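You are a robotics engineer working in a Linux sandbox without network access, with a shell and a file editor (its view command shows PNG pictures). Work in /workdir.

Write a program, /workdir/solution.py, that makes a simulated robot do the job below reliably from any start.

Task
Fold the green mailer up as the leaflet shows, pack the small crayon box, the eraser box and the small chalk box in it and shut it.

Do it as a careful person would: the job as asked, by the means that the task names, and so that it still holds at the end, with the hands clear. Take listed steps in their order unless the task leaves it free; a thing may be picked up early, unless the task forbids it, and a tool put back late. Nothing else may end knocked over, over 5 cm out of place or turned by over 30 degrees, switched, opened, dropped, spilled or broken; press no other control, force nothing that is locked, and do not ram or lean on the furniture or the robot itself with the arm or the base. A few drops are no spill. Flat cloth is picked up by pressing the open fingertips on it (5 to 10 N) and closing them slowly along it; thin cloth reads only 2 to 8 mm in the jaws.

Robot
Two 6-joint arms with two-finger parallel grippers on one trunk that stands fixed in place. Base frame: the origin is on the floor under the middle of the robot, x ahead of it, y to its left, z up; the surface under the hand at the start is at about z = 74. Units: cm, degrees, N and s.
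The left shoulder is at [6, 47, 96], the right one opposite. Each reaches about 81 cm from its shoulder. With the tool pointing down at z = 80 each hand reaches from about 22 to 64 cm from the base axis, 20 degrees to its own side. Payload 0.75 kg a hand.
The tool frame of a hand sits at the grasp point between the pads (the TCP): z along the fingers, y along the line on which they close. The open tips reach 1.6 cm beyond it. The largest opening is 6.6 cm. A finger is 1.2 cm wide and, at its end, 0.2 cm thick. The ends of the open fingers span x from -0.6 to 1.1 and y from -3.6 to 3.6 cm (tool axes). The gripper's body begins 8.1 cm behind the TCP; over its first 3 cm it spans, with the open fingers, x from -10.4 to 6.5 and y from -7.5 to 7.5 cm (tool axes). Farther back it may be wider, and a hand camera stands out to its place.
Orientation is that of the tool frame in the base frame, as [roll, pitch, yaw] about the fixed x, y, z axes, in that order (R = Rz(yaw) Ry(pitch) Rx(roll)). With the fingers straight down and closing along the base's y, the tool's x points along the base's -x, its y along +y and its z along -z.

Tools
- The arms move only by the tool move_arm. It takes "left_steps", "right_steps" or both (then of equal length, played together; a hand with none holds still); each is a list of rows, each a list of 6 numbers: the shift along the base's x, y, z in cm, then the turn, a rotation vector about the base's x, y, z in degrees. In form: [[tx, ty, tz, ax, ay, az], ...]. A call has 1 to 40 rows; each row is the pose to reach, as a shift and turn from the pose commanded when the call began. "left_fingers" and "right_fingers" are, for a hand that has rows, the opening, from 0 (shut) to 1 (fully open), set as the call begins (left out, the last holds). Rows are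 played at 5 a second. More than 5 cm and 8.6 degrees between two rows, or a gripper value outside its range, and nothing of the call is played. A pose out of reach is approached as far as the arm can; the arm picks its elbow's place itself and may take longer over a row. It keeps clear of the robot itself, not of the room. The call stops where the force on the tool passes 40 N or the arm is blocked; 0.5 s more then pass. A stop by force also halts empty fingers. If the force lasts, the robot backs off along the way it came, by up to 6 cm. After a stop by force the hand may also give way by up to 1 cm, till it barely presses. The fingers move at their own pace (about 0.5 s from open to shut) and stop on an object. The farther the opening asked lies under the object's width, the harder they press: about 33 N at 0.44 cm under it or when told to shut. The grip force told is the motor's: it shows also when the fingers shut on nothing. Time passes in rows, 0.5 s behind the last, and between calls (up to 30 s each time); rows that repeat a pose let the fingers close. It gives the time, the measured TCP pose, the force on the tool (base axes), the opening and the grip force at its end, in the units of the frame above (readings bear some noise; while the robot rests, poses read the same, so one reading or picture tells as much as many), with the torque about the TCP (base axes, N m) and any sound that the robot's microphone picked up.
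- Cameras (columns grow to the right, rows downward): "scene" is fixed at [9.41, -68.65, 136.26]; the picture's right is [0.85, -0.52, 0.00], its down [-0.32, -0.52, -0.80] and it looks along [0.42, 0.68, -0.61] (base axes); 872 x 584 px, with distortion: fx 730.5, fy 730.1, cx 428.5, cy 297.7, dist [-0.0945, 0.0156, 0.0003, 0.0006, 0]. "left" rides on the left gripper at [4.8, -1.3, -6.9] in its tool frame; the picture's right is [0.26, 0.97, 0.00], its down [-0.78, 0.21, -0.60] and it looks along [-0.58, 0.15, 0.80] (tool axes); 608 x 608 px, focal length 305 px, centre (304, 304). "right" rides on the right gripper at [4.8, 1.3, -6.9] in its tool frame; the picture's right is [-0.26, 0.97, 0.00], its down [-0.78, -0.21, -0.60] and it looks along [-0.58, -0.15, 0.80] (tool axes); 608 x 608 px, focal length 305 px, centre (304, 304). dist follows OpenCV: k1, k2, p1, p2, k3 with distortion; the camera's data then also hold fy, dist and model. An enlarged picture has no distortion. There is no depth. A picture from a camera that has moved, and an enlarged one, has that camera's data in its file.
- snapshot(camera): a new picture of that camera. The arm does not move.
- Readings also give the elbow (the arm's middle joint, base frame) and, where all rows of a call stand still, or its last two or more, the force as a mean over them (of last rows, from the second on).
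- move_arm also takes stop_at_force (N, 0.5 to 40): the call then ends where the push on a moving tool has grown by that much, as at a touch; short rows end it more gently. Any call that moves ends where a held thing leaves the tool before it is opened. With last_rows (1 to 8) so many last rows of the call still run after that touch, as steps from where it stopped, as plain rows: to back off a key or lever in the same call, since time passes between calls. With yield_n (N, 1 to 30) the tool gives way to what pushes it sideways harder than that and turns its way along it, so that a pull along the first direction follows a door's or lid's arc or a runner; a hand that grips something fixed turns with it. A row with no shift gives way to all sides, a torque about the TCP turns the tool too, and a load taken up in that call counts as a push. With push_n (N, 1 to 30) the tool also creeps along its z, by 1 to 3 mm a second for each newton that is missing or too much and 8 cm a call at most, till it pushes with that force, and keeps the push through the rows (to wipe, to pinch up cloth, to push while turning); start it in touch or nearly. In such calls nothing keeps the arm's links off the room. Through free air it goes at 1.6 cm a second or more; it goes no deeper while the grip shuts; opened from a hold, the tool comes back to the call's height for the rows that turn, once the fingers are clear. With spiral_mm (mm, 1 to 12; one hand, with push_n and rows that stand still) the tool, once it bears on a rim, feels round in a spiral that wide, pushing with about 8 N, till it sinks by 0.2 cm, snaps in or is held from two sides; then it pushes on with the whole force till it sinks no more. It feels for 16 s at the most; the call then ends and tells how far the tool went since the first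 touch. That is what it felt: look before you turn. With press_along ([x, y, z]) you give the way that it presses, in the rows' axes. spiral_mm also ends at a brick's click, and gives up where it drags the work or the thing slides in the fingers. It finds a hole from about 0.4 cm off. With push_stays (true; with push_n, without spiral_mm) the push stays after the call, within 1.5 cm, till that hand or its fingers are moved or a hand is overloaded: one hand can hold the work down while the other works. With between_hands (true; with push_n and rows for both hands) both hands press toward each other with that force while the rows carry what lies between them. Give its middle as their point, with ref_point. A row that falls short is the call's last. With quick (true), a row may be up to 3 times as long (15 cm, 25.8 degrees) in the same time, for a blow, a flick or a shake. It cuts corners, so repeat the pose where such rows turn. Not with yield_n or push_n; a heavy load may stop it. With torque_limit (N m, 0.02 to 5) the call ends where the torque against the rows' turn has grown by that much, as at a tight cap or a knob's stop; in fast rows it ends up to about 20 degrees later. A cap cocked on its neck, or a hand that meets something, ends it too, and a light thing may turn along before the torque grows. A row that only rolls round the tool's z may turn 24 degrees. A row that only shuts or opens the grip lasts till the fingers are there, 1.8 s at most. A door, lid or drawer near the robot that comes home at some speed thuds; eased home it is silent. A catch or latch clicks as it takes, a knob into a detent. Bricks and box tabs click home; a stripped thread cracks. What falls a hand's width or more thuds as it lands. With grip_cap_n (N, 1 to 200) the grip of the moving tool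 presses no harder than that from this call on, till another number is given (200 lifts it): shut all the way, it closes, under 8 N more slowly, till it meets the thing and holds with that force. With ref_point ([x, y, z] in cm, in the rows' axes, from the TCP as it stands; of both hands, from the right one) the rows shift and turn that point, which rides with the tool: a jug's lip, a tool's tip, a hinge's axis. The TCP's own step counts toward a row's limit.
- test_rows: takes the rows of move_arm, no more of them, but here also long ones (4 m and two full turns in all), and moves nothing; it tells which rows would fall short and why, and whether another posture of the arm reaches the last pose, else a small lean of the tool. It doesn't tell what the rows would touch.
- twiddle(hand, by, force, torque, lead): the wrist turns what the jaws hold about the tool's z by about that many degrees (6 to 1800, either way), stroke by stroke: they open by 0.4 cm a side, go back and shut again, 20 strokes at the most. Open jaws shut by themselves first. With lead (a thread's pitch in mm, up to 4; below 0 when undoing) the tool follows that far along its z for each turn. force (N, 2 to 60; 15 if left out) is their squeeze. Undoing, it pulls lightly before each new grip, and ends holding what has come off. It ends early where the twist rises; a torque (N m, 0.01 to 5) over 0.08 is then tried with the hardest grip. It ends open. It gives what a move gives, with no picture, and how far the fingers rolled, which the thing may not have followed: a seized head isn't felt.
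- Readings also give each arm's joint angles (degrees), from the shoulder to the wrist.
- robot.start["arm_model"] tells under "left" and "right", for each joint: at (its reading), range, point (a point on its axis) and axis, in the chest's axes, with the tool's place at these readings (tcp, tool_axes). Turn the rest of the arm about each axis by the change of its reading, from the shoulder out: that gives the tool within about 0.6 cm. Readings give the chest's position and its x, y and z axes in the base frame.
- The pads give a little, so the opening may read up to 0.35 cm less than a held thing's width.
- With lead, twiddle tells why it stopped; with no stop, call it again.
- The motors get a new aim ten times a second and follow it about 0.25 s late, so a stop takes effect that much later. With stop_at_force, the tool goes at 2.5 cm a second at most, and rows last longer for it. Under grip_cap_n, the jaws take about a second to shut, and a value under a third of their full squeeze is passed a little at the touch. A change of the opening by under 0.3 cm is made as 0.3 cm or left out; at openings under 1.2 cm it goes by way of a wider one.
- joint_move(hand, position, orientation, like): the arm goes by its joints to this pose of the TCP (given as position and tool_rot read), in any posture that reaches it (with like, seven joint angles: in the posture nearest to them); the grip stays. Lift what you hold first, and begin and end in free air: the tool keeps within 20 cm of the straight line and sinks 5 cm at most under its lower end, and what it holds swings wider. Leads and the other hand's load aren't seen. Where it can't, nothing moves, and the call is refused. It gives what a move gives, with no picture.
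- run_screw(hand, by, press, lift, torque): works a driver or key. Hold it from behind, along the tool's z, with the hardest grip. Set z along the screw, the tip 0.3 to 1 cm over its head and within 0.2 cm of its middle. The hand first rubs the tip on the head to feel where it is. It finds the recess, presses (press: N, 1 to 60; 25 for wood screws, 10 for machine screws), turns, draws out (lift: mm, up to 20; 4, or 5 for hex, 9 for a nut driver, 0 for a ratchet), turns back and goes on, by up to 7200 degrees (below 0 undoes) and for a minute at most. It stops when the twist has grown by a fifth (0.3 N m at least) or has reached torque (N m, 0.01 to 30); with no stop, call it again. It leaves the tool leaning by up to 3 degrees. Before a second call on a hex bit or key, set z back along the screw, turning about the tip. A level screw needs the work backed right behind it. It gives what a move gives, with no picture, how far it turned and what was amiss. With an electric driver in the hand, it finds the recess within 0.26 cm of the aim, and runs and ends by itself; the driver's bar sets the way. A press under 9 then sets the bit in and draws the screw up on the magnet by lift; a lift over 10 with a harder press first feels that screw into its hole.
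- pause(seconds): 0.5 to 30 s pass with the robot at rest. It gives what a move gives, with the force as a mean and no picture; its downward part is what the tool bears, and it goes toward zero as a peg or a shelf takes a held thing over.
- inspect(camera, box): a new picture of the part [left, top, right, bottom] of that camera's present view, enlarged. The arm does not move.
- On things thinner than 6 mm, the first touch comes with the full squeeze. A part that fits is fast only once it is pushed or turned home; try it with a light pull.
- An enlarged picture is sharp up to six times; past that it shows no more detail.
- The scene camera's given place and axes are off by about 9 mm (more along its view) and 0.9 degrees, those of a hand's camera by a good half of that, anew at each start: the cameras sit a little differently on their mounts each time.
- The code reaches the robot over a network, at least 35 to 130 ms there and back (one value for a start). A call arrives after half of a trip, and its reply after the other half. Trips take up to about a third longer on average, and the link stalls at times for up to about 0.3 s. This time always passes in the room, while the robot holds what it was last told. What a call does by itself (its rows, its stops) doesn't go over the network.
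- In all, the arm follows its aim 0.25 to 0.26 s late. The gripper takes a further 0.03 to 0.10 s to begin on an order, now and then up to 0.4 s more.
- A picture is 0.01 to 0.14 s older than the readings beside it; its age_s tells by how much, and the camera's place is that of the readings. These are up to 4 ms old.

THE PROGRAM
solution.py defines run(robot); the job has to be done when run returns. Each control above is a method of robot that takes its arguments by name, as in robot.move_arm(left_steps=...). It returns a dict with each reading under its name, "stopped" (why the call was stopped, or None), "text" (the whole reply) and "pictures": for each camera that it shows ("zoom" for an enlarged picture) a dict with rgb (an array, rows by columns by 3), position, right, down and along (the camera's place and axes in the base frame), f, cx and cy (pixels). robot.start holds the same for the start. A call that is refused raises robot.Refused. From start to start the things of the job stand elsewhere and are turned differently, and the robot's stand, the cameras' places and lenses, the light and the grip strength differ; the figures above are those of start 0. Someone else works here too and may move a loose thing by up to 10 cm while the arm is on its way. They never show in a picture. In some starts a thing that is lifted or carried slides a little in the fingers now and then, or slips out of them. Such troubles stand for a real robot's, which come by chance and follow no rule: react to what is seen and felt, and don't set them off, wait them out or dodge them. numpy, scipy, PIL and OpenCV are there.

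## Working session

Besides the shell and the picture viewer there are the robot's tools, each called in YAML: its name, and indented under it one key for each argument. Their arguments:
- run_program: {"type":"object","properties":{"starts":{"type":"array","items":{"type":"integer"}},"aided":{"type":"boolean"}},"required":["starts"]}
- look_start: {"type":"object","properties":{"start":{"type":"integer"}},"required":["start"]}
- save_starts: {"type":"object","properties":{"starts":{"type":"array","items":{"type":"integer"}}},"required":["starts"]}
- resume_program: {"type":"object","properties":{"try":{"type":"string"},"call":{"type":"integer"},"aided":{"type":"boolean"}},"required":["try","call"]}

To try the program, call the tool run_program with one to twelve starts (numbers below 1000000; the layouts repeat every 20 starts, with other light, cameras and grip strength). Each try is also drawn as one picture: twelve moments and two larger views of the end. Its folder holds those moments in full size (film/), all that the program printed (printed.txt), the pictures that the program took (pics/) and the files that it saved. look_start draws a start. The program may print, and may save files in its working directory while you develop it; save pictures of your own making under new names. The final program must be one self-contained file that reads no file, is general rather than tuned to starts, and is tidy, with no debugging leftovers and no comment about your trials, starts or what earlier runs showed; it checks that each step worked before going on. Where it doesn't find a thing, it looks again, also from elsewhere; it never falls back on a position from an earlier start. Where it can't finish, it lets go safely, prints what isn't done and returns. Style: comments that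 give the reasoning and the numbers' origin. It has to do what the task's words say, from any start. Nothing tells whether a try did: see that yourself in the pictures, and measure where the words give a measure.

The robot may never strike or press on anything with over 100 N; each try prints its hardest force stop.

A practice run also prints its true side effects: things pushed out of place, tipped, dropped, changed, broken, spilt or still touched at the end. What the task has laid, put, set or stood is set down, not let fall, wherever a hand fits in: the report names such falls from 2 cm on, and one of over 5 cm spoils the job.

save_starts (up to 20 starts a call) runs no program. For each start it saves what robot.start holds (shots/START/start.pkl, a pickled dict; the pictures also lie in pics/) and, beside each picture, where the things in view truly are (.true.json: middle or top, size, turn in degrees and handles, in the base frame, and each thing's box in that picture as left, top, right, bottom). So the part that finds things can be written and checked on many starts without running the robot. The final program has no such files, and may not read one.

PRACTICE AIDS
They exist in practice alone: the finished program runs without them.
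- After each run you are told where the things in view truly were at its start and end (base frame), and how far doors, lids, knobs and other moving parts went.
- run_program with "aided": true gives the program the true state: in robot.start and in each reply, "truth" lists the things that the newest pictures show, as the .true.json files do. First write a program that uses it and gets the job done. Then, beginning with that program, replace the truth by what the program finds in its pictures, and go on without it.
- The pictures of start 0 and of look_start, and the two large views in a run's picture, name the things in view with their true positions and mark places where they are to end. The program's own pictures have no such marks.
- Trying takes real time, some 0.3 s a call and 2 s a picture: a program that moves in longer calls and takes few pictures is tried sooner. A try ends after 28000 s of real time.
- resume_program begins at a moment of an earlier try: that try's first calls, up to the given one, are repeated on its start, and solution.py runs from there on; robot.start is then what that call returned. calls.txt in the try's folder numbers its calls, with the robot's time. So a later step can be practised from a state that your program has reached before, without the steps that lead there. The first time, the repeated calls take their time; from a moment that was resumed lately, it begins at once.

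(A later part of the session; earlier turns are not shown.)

```bash
cd /workdir; wc -l src/*.py dev/*.py old/k_close.py; cat src/a_geometry.py src/b_mailer.py
```

```text
   140 src/a_geometry.py
   100 src/b_mailer.py
   279 src/c_vision.py
   138 src/d_hands.py
    99 src/e_rig.py
    78 src/f_survey.py
   153 src/g_work.py
   185 src/h_walls.py
   142 src/i_sides.py
    38 src/z_run.py
    14 dev/allmap.py
    19 dev/cal1.py
    33 dev/cal2.py
    11 dev/col.py
    41 dev/dv.py
    65 dev/ex.py
    36 dev/fing.py
    21 dev/fing2.py
    60 dev/fit.py
    31 dev/kin.py
    23 dev/lag.py
    20 dev/lay.py
    40 dev/lib0.py
    77 dev/model.py
    16 dev/mont.py
    22 dev/rect.py
    36 dev/rect2.py
    85 dev/shape.py
    13 dev/t_find.py
    14 dev/top.py
    27 dev/top2.py
    16 dev/vw.py
    77 old/k_close.py
  2149 total
import re

import cv2
import numpy as np
from scipy.ndimage import map_coordinates
from scipy.optimize import least_squares

# ----------------------------------------------------------------------------------------------
# Poses (cm, degrees) and the arms' kinematics
# ----------------------------------------------------------------------------------------------

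TABLE = 74.0
SIDE = {"left": 1, "right": -1}
OTHER = {"left": "right", "right": "left"}
FULL_OPENING = 6.6


def vec(*x):
    return np.array(x, float)


def unit(v):
    v = np.asarray(v, float)
    return v / (np.linalg.norm(v) + 1e-12)


def rot(v):
    return cv2.Rodrigues(np.radians(np.asarray(v, float)))[0]


def rotvec(R):
    """Rotation vector in degrees (OpenCV's own rounds small turns to nothing)."""
    v = vec(R[2, 1] - R[1, 2], R[0, 2] - R[2, 0], R[1, 0] - R[0, 1]) / 2
    s, c = np.linalg.norm(v), (np.trace(R) - 1) / 2
    if c < -0.99:
        return np.degrees(cv2.Rodrigues(R)[0].ravel())
    return np.degrees(v * (np.arctan2(s, c) / s if s > 1e-9 else 1.0))


def rx(a):
    return rot([a, 0, 0])


def ry(a):
    return rot([0, a, 0])


def rz(a):
    return rot([0, 0, a])


def wrap(a):
    return (a + 180) % 360 - 180


def sin(a):
    return np.sin(np.radians(a))


def cos(a):
    return np.cos(np.radians(a))


class Pose:
    """A place p and axes R; `a @ b` chains poses, `a(points)` carries points over."""

    def __init__(self, p=(0, 0, 0), R=None):
        self.p = np.array(p, float)
        self.R = np.eye(3) if R is None else R

    def __matmul__(self, other):
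        return Pose(self.p + self.R @ other.p, self.R @ other.R)

    def __call__(self, points):
        return np.asarray(points, float) @ self.R.T + self.p

    def inv(self):
        return Pose(-self.R.T @ self.p, self.R.T)

    def shifted(self, *d):
        return Pose(self.p + np.ravel(d), self.R)

    def toward(self, other, t):
        return Pose(self.p + t * (other.p - self.p), rot(t * rotvec(other.R @ self.R.T)) @ self.R)

    def gap(self, other):
        return np.linalg.norm(other.p - self.p), np.linalg.norm(rotvec(other.R @ self.R.T))

    @property
    def yaw(self):
        return np.degrees(np.arctan2(self.R[1, 0], self.R[0, 0]))


def nudge(x):
    return Pose(x[:3], rot(x[3:6]))


DOWN = np.diag([-1.0, 1.0, -1.0])

# Link lengths and joint ranges are those of robot.start["arm_model"]: the upper arm goes 30 cm up
# and 6 cm ahead, the forearm is 30 cm long, the TCP lies 20 cm beyond the wrist.
UPPER_ARM = vec(6, 0, 30)
FOREARM, HAND = 30.0, 20.0
TOOL_AXES = ry(90)


def shoulder(side):
    return vec(6, 47 * SIDE[side], 96)


def forward(side, q):
    """TCP pose for the six joint angles; the left arm's yaw and roll joints are mirrored."""
    m = -SIDE[side]
    R = rz(m * q[0]) @ ry(q[1])
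    p = shoulder(side) + R @ UPPER_ARM
    R = R @ ry(q[2] - 90) @ rx(m * q[3])
    p = p + R[:, 0] * FOREARM
    R = R @ ry(q[4]) @ rx(m * q[5])
    return Pose(p + R[:, 0] * HAND, R @ TOOL_AXES)


def wrist_distance(side, pose):
    return np.linalg.norm(pose.p - HAND * pose.R[:, 2] - shoulder(side))


def inverse(side, pose):
    """Joint angles for a TCP pose, elbow up and wrist bent downward; stretched if out of reach."""
    m = -SIDE[side]
    w = pose.p - HAND * pose.R[:, 2] - shoulder(side)
    a, d = np.linalg.norm(UPPER_ARM), np.linalg.norm(w)
    crank = np.degrees(np.arctan2(UPPER_ARM[0], UPPER_ARM[2]))
    at_shoulder = np.degrees(np.arccos(np.clip((a * a + d * d - FOREARM ** 2) / (2 * a * d), -1, 1)))
    at_elbow = np.degrees(np.arccos(np.clip((a * a + FOREARM ** 2 - d * d) / (2 * a * FOREARM), -1, 1)))
    q0 = np.degrees(np.arctan2(w[1], w[0]))
    q1 = 90 - np.degrees(np.arctan2(w[2], np.hypot(w[0], w[1]))) - at_shoulder - crank
    q2 = 180 - at_elbow + crank
    W = (rz(q0) @ ry(q1 + q2 - 90)).T @ pose.R @ TOOL_AXES.T
    q3, q4, q5 = np.degrees([np.arctan2(W[1, 0], -W[2, 0]), np.arccos(np.clip(W[0, 0], -1, 1)),
                             np.arctan2(W[0, 1], W[0, 2])])
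    return vec(m * q0, q1, q2, m * q3, q4, m * q5)
from a_geometry import *

# ----------------------------------------------------------------------------------------------
# The mailer: rigid panels on creases
# ----------------------------------------------------------------------------------------------
# The die cut was measured on rectified pictures of the flat blank. Mailer axes: origin in the
# middle of the bottom, x to the right, y toward the lid, z up. L and R are the sides x < 0, x > 0.

CARD = 0.28


def die_cut():
    panels = {}

    def add(name, parent, pivot, axis, outline):
        a = np.array(outline, float)
        if np.sum(a[:, 0] * np.roll(a[:, 1], -1) - a[:, 1] * np.roll(a[:, 0], -1)) < 0:
            a = a[::-1]
        panels[name] = dict(parent=parent, pivot=vec(*pivot, 0), axis=vec(*axis, 0), outline=a)

    def both(half):
        return half + [(-x, y) for x, y in half[::-1] if x]

    add("bottom", None, (0, 0), (1, 0), both([(9.3, -5.15), (9.3, 5.15)]))
    add("front", "bottom", (0, -5.15), (-1, 0),
        both([(0, -9.78), (0.6, -9.93), (1.0, -10.35), (1.12, -10.84), (9.0, -10.84), (9.0, -5.15)]))
    add("back", "bottom", (0, 5.15), (1, 0), both([(9.0, 5.15), (9.0, 10.96)]))
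    add("lid", "back", (0, 10.96), (1, 0), both([(8.26, 10.96), (8.26, 20.93)]))
    add("tuck", "lid", (0, 20.93), (1, 0),
        both([(7.78, 20.93), (7.78, 23.9), (7.62, 24.7), (7.2, 25.38), (6.48, 25.9), (5.65, 26.07)]))
    ear = [(9.0, 5.47), (13.33, 5.47), (13.73, 5.9), (13.73, 9.08), (11.27, 10.52), (9.0, 10.66)]
    wing = [(8.26, 11.24), (9.0, 11.33), (9.82, 11.67), (10.56, 12.18), (11.51, 13.11), (12.56, 14.51),
            (13.14, 15.47), (13.14, 18.5), (8.26, 20.25)]
    for end, s in (("L", -1), ("R", 1)):
        for name, parent, outline in (
                ("earF", "front", [(x, -y) for x, y in ear]),
                ("earB", "back", ear),
                ("outer", "bottom", [(9.3, -5.15), (10, -5.27), (15.14, -5.27), (15.14, 5.27), (10, 5.27), (9.3, 5.15)]),
                ("top", "outer" + end, [(15.14, -4.85), (15.81, -4.83), (15.81, 4.83), (15.14, 4.85)]),
                ("inner", "top" + end, [(15.81, -4.83), (21.35, -4.54), (21.35, 4.54), (15.81, 4.83)]),
                ("wing", "lid", wing)):
            add(name + end, parent, (s * outline[0][0], 0), (0, -s), [(s * x, y) for x, y in outline])
    return panels


PANELS = die_cut()
NAMES = list(PANELS)


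def folded(angles):
    """For each panel, the pose that takes its flat coordinates to the mailer's at these crease angles."""
    poses = {}
    for name, panel in PANELS.items():
        R = rot(panel["axis"] * angles.get(name, 0.0))
        turn = Pose(panel["pivot"] - R @ panel["pivot"], R)
        poses[name] = poses[panel["parent"]] @ turn if panel["parent"] else turn
    return poses


def within(outline, xy):
    x, y = xy[:, :1], xy[:, 1:2]
    a, b = outline, np.roll(outline, -1, 0)
    crossing = (b[:, 0] - a[:, 0]) * (y - a[:, 1]) / (b[:, 1] - a[:, 1] + 1e-12) + a[:, 0]
    return (((a[:, 1] > y) != (b[:, 1] > y)) & (x < crossing)).sum(1) % 2 == 1


def ray_hits(poses, eye, rays):
    """How far along each ray (1 = its end) each panel is met; inf where it is missed."""
    hits = np.full((len(rays), len(NAMES)), np.inf)
    for i, name in enumerate(NAMES):
        o, d = poses[name].inv()(eye), rays @ poses[name].R
        s = -o[2] / np.where(np.abs(d[:, 2]) < 1e-9, 1e-9, d[:, 2])
        met = (s > 0) & within(PANELS[name]["outline"], o[:2] + s[:, None] * d[:, :2])
        hits[met, i] = s[met]
    return hits


def edge_samples(step):
    """Rows of (panel number, x, y, direction) along all panel edges."""
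    rows = []
    for i, name in enumerate(NAMES):
        a = PANELS[name]["outline"]
        for p, q in zip(a, np.roll(a, -1, 0)):
            n = int(round(np.linalg.norm(q - p) / step))
            rows += [[i, *(p + (q - p) * (k + 0.5) / n), *unit(q - p)] for k in range(n)]
    return np.array(rows)


def carried_by():
    """[i, j] is true where crease j moves panel i."""
    table = np.zeros((len(NAMES), len(NAMES)), bool)
    for i, name in enumerate(NAMES):
        while PANELS[name]["parent"]:
            table[i, NAMES.index(name)] = True
            name = PANELS[name]["parent"]
    return table


EDGES = edge_samples(0.4)
CARRIED = carried_by()
```

```bash
cd /workdir; cat src/c_vision.py src/d_hands.py
```

```text
from b_mailer import *

# ----------------------------------------------------------------------------------------------
# Pictures
# ----------------------------------------------------------------------------------------------

SHRINK = 4


class View:
    """A picture with its camera's pose (x right, y down, z ahead)."""

    def __init__(self, picture):
        u, _, v = np.linalg.svd(np.array([picture["right"], picture["down"], picture["along"]], float).T)
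        self.pose = Pose(picture["position"], u @ v)
        self.f = vec(picture["f"], picture.get("fy", picture["f"]))
        self.centre = vec(picture["cx"], picture["cy"]) - 0.5
        self.dist = picture.get("dist")
        self.rgb = np.asarray(picture["rgb"])
        # The log ratio of green to the larger other colour is about 0.4 on the card and about 0 on
        # the table in any light; the 12 grey levels keep the grain of dark parts out of it.
        soft = cv2.GaussianBlur(self.rgb.astype(np.float32), (0, 0), 0.7)
        self.green = np.log((soft[..., 1] + 12) / (np.maximum(soft[..., 0], soft[..., 2]) + 12))
        self.bright = soft.max(2)
        self.not_green = self.rgb[..., ::2].mean(2, dtype=np.float32)
        # +1 on card, -1 where there is surely none, 0 on dark things: the robot may hide card there.
        self.vote = np.where(self.green > 0.2, 1, np.where((self.green < 0.1) & (self.bright > 90), -1, 0)).astype(np.float32)
        self.coarse = cv2.resize(self.vote, None, fx=1 / SHRINK, fy=1 / SHRINK, interpolation=cv2.INTER_AREA)

    def depth(self, points):
        return (points - self.pose.p) @ self.pose.R[:, 2]

    def project(self, points):
        d = (points - self.pose.p) @ self.pose.R
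        xy = d[..., :2] / np.maximum(d[..., 2:], 1e-3)
        if self.dist is not None:
            r2 = np.minimum(np.sum(xy * xy, -1, keepdims=True), 1.5)
            xy = xy * (1 + self.dist[0] * r2 + self.dist[1] * r2 * r2)
        return xy * self.f + self.centre

    def shows(self, points, rim=4):
        uv = self.project(points)
        size = vec(*self.rgb.shape[1::-1])
        return (self.depth(points) > 2) & np.all((uv > rim) & (uv < size - 1 - rim), -1)


def sample(image, uv, outside=0.0):
    return map_coordinates(image, [uv[..., 1], uv[..., 0]], order=1, cval=outside)


def sharpest_rise(image, uv, normal, offset):
    """Sub-pixel place of the rise in `image` within 2.5 px of the offset along the normal."""
    e = np.arange(-2.5, 2.6, 0.5)
    profile = sample(image, uv[:, None] + (offset[:, None] + e)[..., None] * normal[:, None])
    rise = np.maximum(np.diff(profile, axis=1), 0) ** 2 + 1e-6
    return offset + rise @ (e[1:] - 0.25) / rise.sum(1)


def contour(view, poses):
    """Points on the panels' edges as the view sees them: panel, place, pixel, outward normal in the
    picture, and how far along the ray just outside of the edge another panel lies (1 = at the edge)."""
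    panel = EDGES[:, 0].astype(int)
    R = np.array([poses[n].R for n in NAMES])[panel]
    P = np.einsum("nij,nj->ni", R[:, :, :2], EDGES[:, 1:3]) + np.array([poses[n].p for n in NAMES])[panel]
    along = np.einsum("nij,nj->ni", R[:, :, :2], EDGES[:, 3:5])
    out = np.cross(along, P - view.pose.p)
    out *= (np.sign(np.sum(out * np.cross(along, R[:, :, 2]), 1)) / np.linalg.norm(out, axis=1))[:, None]
    P = P + R[:, :, 2] * (CARD / 2 * np.sign(np.sum(out * R[:, :, 2], 1)))[:, None]
    seen = view.shows(P)
    panel, P, along, out = panel[seen], P[seen], along[seen], out[seen]
    uv = view.project(P)
    normal = (view.project(P + 0.01 * along) - uv)[:, ::-1] * [1, -1]
    outward = np.sign(np.sum(normal * (view.project(P + 0.01 * out) - uv), 1))
    normal *= (outward / (np.linalg.norm(normal, axis=1) + 1e-12))[:, None]
    hits = ray_hits(poses, view.pose.p, P + 0.3 * out - view.pose.p)
    hits[np.arange(len(P)), panel] = np.inf
    return panel, P, uv, normal, hits.min(1, initial=np.inf)


def overlap(views, pose, angles):
    """The sum of the views' votes inside the mailer's silhouette: a coarse but far-reaching measure of fit."""
    panels = [(pose @ p)(np.pad(PANELS[n]["outline"], ((0, 0), (0, 1)))) for n, p in folded(angles).items()]
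    total = 0.0
    for view in views:
        mask = np.zeros(view.coarse.shape, np.uint8)
        for P in panels:
            d = view.depth(P) - 1
            if d.min() < 0:
                P = [c for p, q, a, b in zip(P, np.roll(P, -1, 0), d, np.roll(d, -1))
                     for c in [p] * int(a > 0) + [p + (q - p) * a / (a - b + 1e-9)] * int(a * b < 0)]
            if len(P) > 2:
                uv = (view.project(np.array(P)) + 0.5) / SHRINK - 0.5
                cv2.fillPoly(mask, [np.round(uv * 16).astype(np.int32)], 1, shift=4)
        total += view.coarse[mask > 0].sum()
    return total


def seek_outline(view, uv, normal, reach):
    """Offsets along the normals to where green gives way to something lit that is not green.
    Dark things don't count: they may be a finger in front of the card."""
    step = 0.5 if reach < 8 else 1.0
    s = np.arange(-reach - 4, reach + 4.01, step)
    k = int(3 / step)
    line = uv[:, None] + s[None, :, None] * normal[:, None]
    green, bright = sample(view.green, line), sample(view.bright, line)
    card = np.cumsum(np.clip((green - 0.1) / 0.15, 0, 1), 1)
    behind = np.cumsum(np.clip((0.25 - green) / 0.15, 0, 1) * np.clip((bright - 45) / 25, 0, 1), 1)
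    j = np.arange(k, len(s) - k - 1)
    score = np.minimum(card[:, j] - card[:, j - k], behind[:, j + k] - behind[:, j]) / k
    best = np.argmax(score - 0.3 * np.abs(s[j]) / reach, 1)
    found = score[np.arange(len(uv)), best] > 0.6
    return sharpest_rise(view.not_green, uv, normal, s[j][best] + step / 2), found


class Fit:
    """Draws the model onto the green outline in some views, by Gauss-Newton steps with a narrowing search.
    Unknown are the mailer's pose, a correction of each camera and the named creases; the `doubt`s
    are their standard deviations beforehand (cm, degrees)."""

    def __init__(self, views, pose, angles, doubt, camera_doubt, crease_doubt=None, reaches=(24, 16, 10, 6, 4, 3)):
        self.views, self.pose, self.angles = views, pose, dict(angles)
        self.creases = list(crease_doubt or {})
        spread = np.r_[doubt, np.tile(np.repeat(camera_doubt, 3), len(views)), [crease_doubt[n] for n in self.creases]]
        prior = np.diag(1 / spread ** 2)
        x = np.zeros(len(spread))
        for reach in reaches:
            J, r, self.panel, self.against = self.measure(reach)
            scale = max(0.7, reach / 5)
            dx = np.zeros(len(x))
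            for widen in (3, 2, 1, 1, 1):
                # Neighbouring edge points share their errors, so each counts as twice as noisy.
                w = 1 / (1 + ((r - J @ dx) / (scale * widen)) ** 2) / (2 * scale) ** 2
                information = (J * w[:, None]).T @ J + prior
                dx = np.linalg.solve(information, J.T @ (w * r) - prior @ x)
            x += dx
            self.apply(dx)
        self.covariance = np.linalg.inv(information)
        self.panel = self.panel[np.abs(r - J @ dx) < 1.5]
        self.support = len(self.panel)
        self.agreement = self.support / (self.support + len(self.against) + 1)
        sd = np.sqrt(np.diag(self.covariance))
        self.pose_sd = sd[:6]
        self.crease_sd = dict(zip(self.creases, sd[len(sd) - len(self.creases):]))

    def measure(self, reach):
        """Derivatives, offsets and panels of the edge points found, and the panels of those that the picture denies."""
        poses = {n: self.pose @ p for n, p in folded(self.angles).items()}
        first_crease = 6 + 6 * len(self.views)
        rows, offsets, panels, against = [], [], [], []
        for k, view in enumerate(self.views):
            panel, P, uv, normal, behind = contour(view, poses)
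            offset, found = seek_outline(view, uv, normal, reach)
            use = found & np.isinf(behind)
            wrong = (sample(view.vote, uv - 4 * normal) < 0) | (sample(view.vote, uv + 4 * normal) > 0)
            against.append(panel[wrong & ~found & np.isinf(behind)])
            panel, P, uv, normal = panel[use], P[use], uv[use], normal[use]
            G = np.stack([np.sum((view.project(P + 0.01 * e) - uv) * normal, 1) / 0.01 for e in np.eye(3)], 1)
            J = np.zeros((len(P), first_crease + len(self.creases)))
            J[:, :6] = np.c_[G, np.radians(np.cross(P - self.pose.p, G))]
            J[:, 6 + 6 * k:12 + 6 * k] = -np.c_[G, np.radians(np.cross(P - view.pose.p, G))]
            for i, name in enumerate(self.creases):
                swing = np.cross(poses[name].R @ PANELS[name]["axis"], P - poses[name](PANELS[name]["pivot"]))
                J[:, first_crease + i] = CARRIED[panel, NAMES.index(name)] * np.radians(np.sum(swing * G, 1))
            rows.append(J)
            offsets.append(offset[use])
            panels.append(panel)
        return np.vstack(rows), np.concatenate(offsets), np.concatenate(panels), np.concatenate(against)

    def apply(self, dx):
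        def moved(pose, d):
            return Pose(pose.p + d[:3], rot(d[3:6]) @ pose.R)

        self.pose = moved(self.pose, dx)
        for k, view in enumerate(self.views):
            view.pose = moved(view.pose, dx[6 + 6 * k:])
        for name, d in zip(self.creases, dx[6 + 6 * len(self.views):]):
            self.angles[name] = self.angles.get(name, 0.0) + d


def on_table(x, y, yaw):
    return Pose((x, y, TABLE + CARD / 2), rz(yaw))


def climb(views, pose, angles, creases):
    """Pattern search for the best overlap, over the pose on the table and the named creases. Each cm
    and degree of change has its price, so that what the views don't show stays as it was believed."""
    price = np.r_[8, 8, 2, np.full(len(creases), 0.5)]

    def state(x):
        return on_table(*pose.p[:2] + x[:2], pose.yaw + x[2]), {**angles, **{n: angles[n] + d for n, d in zip(creases, x[3:])}}

    def score(x):
        return overlap(views, *state(x)) - price @ np.abs(x)

    x = np.zeros(len(price))
    best = score(x)
    for size in (4, 4, 2, 2, 1, 1, 0.5):
        for i in range(len(x))[::-1]:
            if i >= 3 and size == 4:
                values = np.arange(0, 111, 10) - angles[creases[i - 3]]
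            else:
                values = x[i] + vec(-2, -1, 1, 2) * size * (1 if i < 2 else 4)
            for value in values:
                trial = np.r_[x[:i], value, x[i + 1:]]
                if (s := score(trial)) > best:
                    x, best = trial, s
    return state(x)


def find_blank(views):
    """Coarse pose of the flat blank and the share of it that was seen: the green of the views, laid on
    a 0.5 cm map of the table, is matched with the die cut at every 4 degrees."""
    cell, x0, y0, half = 0.5, -15.0, -85.0, 56
    Y, X = np.meshgrid(np.arange(y0, 75, cell), np.arange(x0, 100, cell))
    P = np.stack([X, Y, np.full_like(X, TABLE + CARD)], -1)
    vote, seen = np.zeros(X.shape), np.zeros(X.shape)
    for view in views:
        uv, shown = view.project(P), view.shows(P)
        card = shown & (sample(view.green, uv) > 0.22)
        bare = shown & ~card & (sample(view.bright, uv) > 70)
        vote += 1.0 * card - 1.0 * bare
        seen += card
    vote = np.clip(vote, -1, 1).astype(np.float32)
    best = (-np.inf,)
    for yaw in range(-180, 180, 4):
        shape = np.zeros((2 * half + 1, 2 * half + 1), np.uint8)
        for panel in PANELS.values():
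            corners = (panel["outline"] @ rz(yaw)[:2, :2].T / cell + half)[:, ::-1]
            cv2.fillPoly(shape, [np.round(corners * 16).astype(np.int32)], 1, shift=4)
        rim = cv2.dilate(shape, np.ones((9, 9), np.uint8)) - shape
        _, score, _, (j, i) = cv2.minMaxLoc(cv2.matchTemplate(vote, shape - np.float32(0.5) * rim, cv2.TM_CCORR))
        if score > best[0]:
            share = np.mean(seen[i:i + len(shape), j:j + len(shape)][shape > 0] > 0)
            best = (score, on_table(x0 + (i + half) * cell, y0 + (j + half) * cell, yaw), share)
    return best[1:]


def find_fingertips(views, tip, opening):
    """Corrects `tip`, the fingertips' pose in a hand camera's frame, on the open fingers' outline.
    The fingers are what stays dark in all views while the room behind them changes."""
    view = views[0]
    image = np.max([v.bright for v in views], 0)
    table = np.median(image[:200])
    t = np.linspace(0.15, 0.9, 14)[:, None]
    points, along, middle = [], [], []
    for s in (-1, 1):
        # Outline edges of a finger, triangulated from pictures at several openings: the 1 cm wide
        # end, and the first 2 cm of the inner far edge and of the outer near edge.
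        for a, b in (((0.5, 0, 0), (-0.5, 0, 0)), ((-0.5, 0, 0), (-1.28, 0.21, -2)), ((0.46, 0.09, 0), (0.83, 0.94, -2))):
            a, b = ((vec(*c) + [0, opening / 2, 0]) * [1, s, 1] for c in (a, b))
            points.append(a + t * (b - a))
            along.append(np.tile(unit(b - a), (len(t), 1)))
            middle.append(np.tile(vec(0, s * (opening / 2 + 0.3), -1.2), (len(t), 1)))
    points, along, middle = np.vstack(points), np.vstack(along), np.vstack(middle)

    def pixels(pose, P):
        d = pose(P)
        return d[:, :2] / d[:, 2:] * view.f + view.centre

    x = np.zeros(6)
    for reach in (18, 12, 8, 5, 3):
        pose = tip @ nudge(x)
        uv = pixels(pose, points)
        normal = (pixels(pose, points + 0.01 * along) - uv)[:, ::-1] * [1, -1]
        normal *= (np.sign(np.sum(normal * (uv - pixels(pose, middle)), 1)) / np.linalg.norm(normal, axis=1))[:, None]
        s = np.arange(-reach - 3, reach + 3.1)
        lit = np.clip((sample(image, uv[:, None] + s[None, :, None] * normal[:, None]) / table - 0.4) / 0.3, 0, 1)
        rise = lit[:, 4:] - lit[:, :-4]
        best = np.argmax(rise - 0.3 * np.abs(s[2:-2]) / reach, 1)
        found = rise[np.arange(len(uv)), best] > 0.5
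        edge = uv + sharpest_rise(image, uv, normal, s[2:-2][best])[:, None] * normal

        def misfit(x):
            off = np.sum((pixels(tip @ nudge(x), points) - edge) * normal, 1)[found]
            return np.r_[off / max(1.0, reach / 5), x[:3] / 1.0, x[3:] / 0.4]

        result = least_squares(misfit, x, loss="soft_l1")
        x = result.x
    return tip @ nudge(x), np.sum(np.abs(result.fun[:-6]) < 1.5) / len(points)
from c_vision import *

# ----------------------------------------------------------------------------------------------
# The hands: where they truly are, and how to get them where they should be
# ----------------------------------------------------------------------------------------------
# All planning is done for the "tip" pose: the tool's axes, with the origin in the middle between
# the very ends of the fingers.

NOMINAL_TIP = Pose((0.35, 0, 1.7))

# Standard deviations of what differs anew at each start: joint zeros (degrees), the arm's foot and
# the camera's mount (cm, degrees).
ERROR_SPREAD = np.r_[[1.0, 1.0, 1.0, 2.5, 2.5, 3.0], [0.6] * 3, [0.4] * 3, [0.6] * 3, [0.6] * 3]


def give(side, q):
    """How far each joint sags under the arm's weight, and how far friction makes it trail its command
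    (degrees; fitted to commands and readings). The shoulder's grow with the arm's overhang."""
    overhang = np.linalg.norm((forward(side, q)((0, 0, -11)) - shoulder(side))[:2]) / 50
    return vec(0, 1.4 * overhang, 0.41, 0, 0, 0), vec(0.34, 0.06 + 0.7 * overhang, 0.46, 0.13, 0.1, 0.32)


class Hand:
    """Commands lead the joints by what they sag and trail. The commanded pose, which the robot doesn't
    tell, and a factor on the friction are learnt from the readings."""

    def __init__(self, side, reply):
        self.side = side
        self.errors = np.zeros(len(ERROR_SPREAD))
        self.take(reply)
        self.mount = self.reading.inv() @ View(reply["pictures"][side]).pose
        self.tip_in_camera = self.mount.inv() @ NOMINAL_TIP
        self.friction = 1.0
        self.doubt = np.diag([0] * 6 + [0.2]) ** 2
        self.halted()

    def take(self, reply):
        roll, pitch, yaw = reply[self.side + "_tool_rot"]
        self.reading = Pose(reply[self.side + "_position"], rz(yaw) @ ry(pitch) @ rx(roll))
        self.joints = inverse(self.side, self.reading)
        self.opening = reply[self.side + "_grip_width"]
        self.force = vec(*reply.get(self.side + "_mean force", reply[self.side + "_force"]))

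    def foot(self, errors):
        at = Pose(shoulder(self.side))
        return at @ nudge(errors[6:12]) @ at.inv()

    def camera_at(self, joints, errors=None):
        e = self.errors if errors is None else errors
        return self.foot(e) @ forward(self.side, joints + e[:6]) @ self.mount @ nudge(e[12:])

    @property
    def tip(self):
        return self.camera_at(self.joints) @ self.tip_in_camera

    def tool_for(self, tip):
        return self.foot(self.errors).inv() @ tip @ (self.mount @ nudge(self.errors[12:]) @ self.tip_in_camera).inv()

    def joints_for(self, tip):
        return inverse(self.side, self.tool_for(tip)) - self.errors[:6]

    def swing(self, start, goal):
        """Waypoints on the way that the joints take by themselves: it turns the wrist the way that it can."""
        a, b = self.joints_for(start), self.joints_for(goal)
        n = 1 + int(np.abs(b - a).max() / 30)
        return [Pose(start.toward(goal, k / n).p, (self.camera_at(a + (b - a) * k / n) @ self.tip_in_camera).R)
                for k in range(1, n + 1)]

    def reaches(self, tip):
        """Short of the stretched elbow (60.6 cm), of the straight wrist and of the rolls' stops."""
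        q = self.joints_for(tip)
        return wrist_distance(self.side, self.tool_for(tip)) < 59 and q[1] < 66 and 12 < q[4] < 122 and max(abs(q[3]), abs(q[5])) < 170

    def depth(self, force):
        """How far below a thing the aim has to lie to press on it with that force. The soft shoulder
        gives 36 N a cm with the hand 32 cm out, and a quarter of that twice as far out."""
        return force * np.sum((self.aim.p - shoulder(self.side))[:2] ** 2) / 36000

    def rows(self, tips):
        """The rows of a call that takes the tip through `tips`, which count as commanded from now on."""
        before, first, rows = self.joints_for(self.aim), self.command, []
        for tip in tips:
            q = self.joints_for(tip)
            sag, play = give(self.side, q)
            self.lead = np.clip(self.lead + (q - before) / 0.08, -1, 1)
            self.command = forward(self.side, q - sag + self.lead * play * self.friction)
            rows.append([*map(float, self.command.p - first.p), *map(float, rotvec(self.command.R @ first.R.T))])
            before = q
        way = vec(1, 0.3) @ self.aim.gap(tips[-1])
        self.doubt += np.diag(vec(1, 1, 1.5, 2, 2, 2, 0.2) * (0.025 + 0.002 * way)) ** 2
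        self.aim = tips[-1]
        return rows

    def learn(self):
        """At rest in free air: a Kalman step on how far the reading is from the expected one."""
        def apart(a, b):
            return np.r_[a.p - b.p, rotvec(b.R.T @ a.R)]

        q = self.joints_for(self.aim)
        sag, play = give(self.side, q)
        expected = forward(self.side, q)
        H = np.c_[np.eye(6), apart(forward(self.side, q - np.trunc(self.lead) * play), expected)]
        gain = self.doubt @ H.T @ np.linalg.inv(H @ self.doubt @ H.T + np.diag([0.07] * 3 + [0.25] * 3) ** 2)
        x = gain @ apart(self.reading, expected)
        self.doubt -= gain @ H @ self.doubt
        self.command = Pose(self.command.p + x[:3], self.command.R @ rot(x[3:6]))
        self.friction = np.clip(self.friction + x[6], 0.5, 1.6)
        self.aim = self.tip

    def halted(self):
        """After a stop the command is anchored anew, so that it holds the hand where it has got to."""
        self.command = forward(self.side, self.joints - give(self.side, self.joints)[0])
        self.aim, self.lead = self.tip, np.zeros(6)
        self.doubt += np.diag([0.5] * 3 + [0.7] * 3 + [0]) ** 2


def calibrate(hands, sightings, blank):
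    """Least squares for both arms' errors and the blank's pose. A sighting is (side, joint readings,
    the camera's pose over the blank as the picture gives it, weights of that pose)."""
    n = len(ERROR_SPREAD)
    sides = list(hands)

    def split(x):
        return {s: x[3 + i * n:3 + (i + 1) * n] for i, s in enumerate(sides)}

    def misfit(x):
        errors, over = split(x), on_table(*x[:3]).inv()
        out = [e / ERROR_SPREAD for e in errors.values()]
        for side, joints, seen, weights in sightings:
            camera = over @ hands[side].camera_at(joints, errors[side])
            out.append(weights @ np.r_[camera.p - seen.p, rotvec(camera.R @ seen.R.T)])
        return np.concatenate(out)

    start = np.r_[blank.p[:2], blank.yaw, np.concatenate([hands[s].errors for s in sides])]
    result = least_squares(misfit, start, loss="soft_l1", f_scale=2.0, max_nfev=25)
    for side, errors in split(result.x).items():
        hands[side].errors = errors
    return on_table(*result.x[:3])
```

```bash
cd /workdir; cat src/e_rig.py src/f_survey.py
```

```text
from d_hands import *

# ----------------------------------------------------------------------------------------------
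# Moving and looking
# ----------------------------------------------------------------------------------------------


class Trouble(Exception):
    """A step did not work."""


def check(condition, complaint):
    if not condition:
        raise Trouble(complaint)


def attitude(along, camera_side):
    """Tool axes with the fingers pointing `along` and the hand's camera toward `camera_side`."""
    z = unit(along)
    x = unit(np.asarray(camera_side, float) - z * (z @ np.asarray(camera_side, float)))
    return np.c_[x, np.cross(z, x), z]


def backed(pose, distance):
    return pose @ Pose((0, 0, -distance))


def strides(length, step, first, last):
    """Shares of a leg done after each row. A path ends slowly, or the joints would coast on."""
    for n in range(1, 1000):
        k = np.arange(n)
        d = np.min([np.full(n, step), 1.2 + 1.2 * k if first else k + step, 0.35 + 0.7 * k[::-1] if last else k + step], 0)
        if d.sum() >= length:
            return np.cumsum(d) / d.sum()


class Rig:
    def __init__(self, robot):
        self.robot = robot
        self.hands = {side: Hand(side, robot.start) for side in SIDE}
        self.scene = View(robot.start["pictures"]["scene"]).pose
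        self.holding = {}
        self.heard = ""

    def call(self, name, **arguments):
        try:
            reply = getattr(self.robot, name)(**arguments)
        except self.robot.Refused as refusal:
            raise Trouble(f"{name} was refused: {refusal}") from None
        if "left_position" in reply:
            for hand in self.hands.values():
                hand.take(reply)
        self.heard += "".join(line for line in reply.get("text", "").splitlines() if line.startswith("heard"))
        return reply

    def move(self, paths, fingers=None, step=4.0, free=False, rest=0, **options):
        """Takes the hands' tips through their waypoints ({side: [poses]}) at `step` cm a row, then
        lets `rest` rows pass. `free` says that they end touching nothing."""
        paths = {s: p if isinstance(p, list) else [p] for s, p in paths.items()}
        legs = max(map(len, paths.values()))
        paths = {s: [self.hands[s].aim] * (1 + legs - len(p)) + p for s, p in paths.items()}
        tips = {s: [] for s in paths}
        for k in range(legs):
            # A row may go 5 cm or turn 8.6 degrees.
            length = np.max([p[k].gap(p[k + 1]) * vec(1, 5 / 8.6) for p in paths.values()])
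            for s, p in paths.items():
                tips[s] += [p[k].toward(p[k + 1], t) for t in strides(length, step, k == 0, k == legs - 1)]
        tips = {s: t + t[-1:] * rest for s, t in tips.items()}
        grips = {s + "_fingers": float(np.clip(w / FULL_OPENING, 0, 1)) for s, w in (fingers or {}).items()}
        while any(tips.values()):
            tips = self.play(tips, {**grips, **options})
        for s in paths if free else ():
            self.hands[s].learn()

    def play(self, tips, options):
        """One call of at most 40 rows; returns the tip poses that are still to do."""
        reply = self.call("move_arm", **{s + "_steps": self.hands[s].rows(t[:40]) for s, t in tips.items()}, **options)
        stopped = reply["stopped"]
        if not stopped:
            shortfalls = np.array(re.findall(r"short by ([\d.]+) cm and ([\d.]+) degrees", reply["text"]), float)
            if len(shortfalls) and np.any(shortfalls > (1, 6)):
                for s in tips:
                    self.hands[s].halted()
                raise Trouble("a pose is out of reach")
            return {s: t[40:] for s, t in tips.items()}
        aims = {s: hand.aim for s, hand in self.hands.items()}
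        for hand in self.hands.values():
            hand.halted()
        lost = re.search(r"row (\d+) \((\w+) hand\): the held thing left", stopped)
        check(lost and lost[2] not in self.holding, stopped)
        # Card that slides off a pushing finger counts as a lost load too: both hands then take up their ways again.
        done, count = int(lost[1]) - 1, len(next(iter(tips.values())))
        rest = {s: tips[s][done:] if s in tips else [aims[s]] * (count - done) for s in SIDE}
        return {s: [self.hands[s].aim.toward(t[0], k) for k in (0.33, 0.67)] + t for s, t in rest.items()}

    def view(self, camera):
        view = View(self.call("snapshot", camera=camera)["pictures"][camera])
        view.pose = self.scene if camera == "scene" else self.hands[camera].camera_at(self.hands[camera].joints)
        return view
from e_rig import *

# ----------------------------------------------------------------------------------------------
# Finding the blank, and learning the arms' errors on it
# ----------------------------------------------------------------------------------------------

FLAT_DOUBT = (2, 2, 0.01, 0.01, 0.01, 3)


def park(side):
    """High up and out of the other arm's way."""
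    return Pose((27, 33 * SIDE[side], 102), DOWN)


def survey_poses(hand, centre):
    """Views of the blank that work all three wrist joints: (turn about the vertical, lean toward the
    hand's own side, lean toward the robot, height)."""
    s = SIDE[hand.side]
    for turn, lean, back, height in ((0, 10, 0, 22), (-45, 15, -15, 15), (-90, 30, 0, 14), (-20, 50, -10, 12),
                                     (0, 30, 25, 14), (45, 25, 10, 12), (90, 25, 0, 14), (30, 15, -15, 17)):
        for more in range(0, 40, 3):
            R = rx(-s * min(lean + more, 55)) @ ry(-back) @ rz(s * turn) @ DOWN
            sight = R @ (-0.35, 0, 0.93)
            p = centre + sight / sight[2] * height + (0, 0.4 * s * more, 0)
            pose = Pose((np.clip(p[0], 27, 44), *p[1:]), R)
            if hand.reaches(pose):
                yield pose
                break


def sight_blank(view, blank, doubt):
    """The camera's pose over the blank, and its weights; None if too little of the outline fits."""
    fit = Fit([view], blank, {}, [1e-3] * 6, doubt, reaches=(48, 32, 24, 16, 10, 6, 4, 3) if doubt[1] > 1 else (16, 10, 6, 4, 3))
    if fit.support < 60 or fit.agreement < 0.6:
        return None
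    turn = np.kron(np.eye(2), blank.R.T)
    # What the arm's model leaves unexplained is about 0.05 cm and 0.1 degrees.
    covariance = turn @ fit.covariance[6:12, 6:12] @ turn.T + np.diag([0.05] * 3 + [0.1] * 3) ** 2
    return blank.inv() @ view.pose, np.linalg.inv(np.linalg.cholesky(covariance))


def survey(rig):
    """Returns the blank's pose; the hands and the scene camera then know their errors."""
    rig.move({s: [rig.hands[s].aim.shifted(0, 0, max(0, 100 - rig.hands[s].aim.p[2])), park(s)] for s in SIDE},
             fingers=dict.fromkeys(SIDE, FULL_OPENING), free=True)
    scene = rig.view("scene")
    blank, share = find_blank([scene])
    if share < 0.6:
        views = [scene]
        for side in SIDE:
            rig.move({side: Pose((40, 18 * SIDE[side], 106), ry(-15) @ DOWN)}, free=True)
            views.append(rig.view(side))
            rig.move({side: park(side)}, free=True)
        blank, share = find_blank(views)
    check(share > 0.5, "the flat mailer was not found")
    sightings = []
    for side in ("right", "left"):
        hand, views = rig.hands[side], []
        for pose in list(survey_poses(hand, blank((0, 4, 0)))):
            rig.move({side: pose}, free=True)
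            views.append(rig.view(side))
            known = sum(s[0] == side for s in sightings)
            seen = sight_blank(views[-1], blank, (2, 4) if known < 3 else (0.7, 1))
            if seen:
                sightings.append((side, hand.joints, *seen))
                blank = calibrate(rig.hands, sightings, blank)
            hand.aim = hand.tip
        hand.tip_in_camera, share = find_fingertips(views, (hand.mount @ nudge(hand.errors[12:])).inv() @ NOMINAL_TIP, hand.opening)
        hand.aim = hand.tip
        log(side, "views", len(views), sum(s[0] == side for s in sightings), "fingers", share, (hand.mount @ nudge(hand.errors[12:]) @ hand.tip_in_camera).p, "errors", hand.errors)
        rig.move({side: park(side)}, free=True)
        check(sum(s[0] == side for s in sightings) >= 4 and share > 0.4, f"the {side} hand's camera could not be gauged")
    check(sight_blank(scene, blank, (1.0, 1.01)), "the scene camera could not be gauged")
    rig.scene = scene.pose
    again = Fit([rig.view("scene")], blank, {}, FLAT_DOUBT, (0.01, 0.01))
    log("blank", blank.p, blank.yaw, "again", again.agreement, again.pose.gap(blank))
    check(again.agreement > 0.7 and np.all(np.less(again.pose.gap(blank), (0.3, 1))), "the mailer was moved meanwhile")
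    return blank
```

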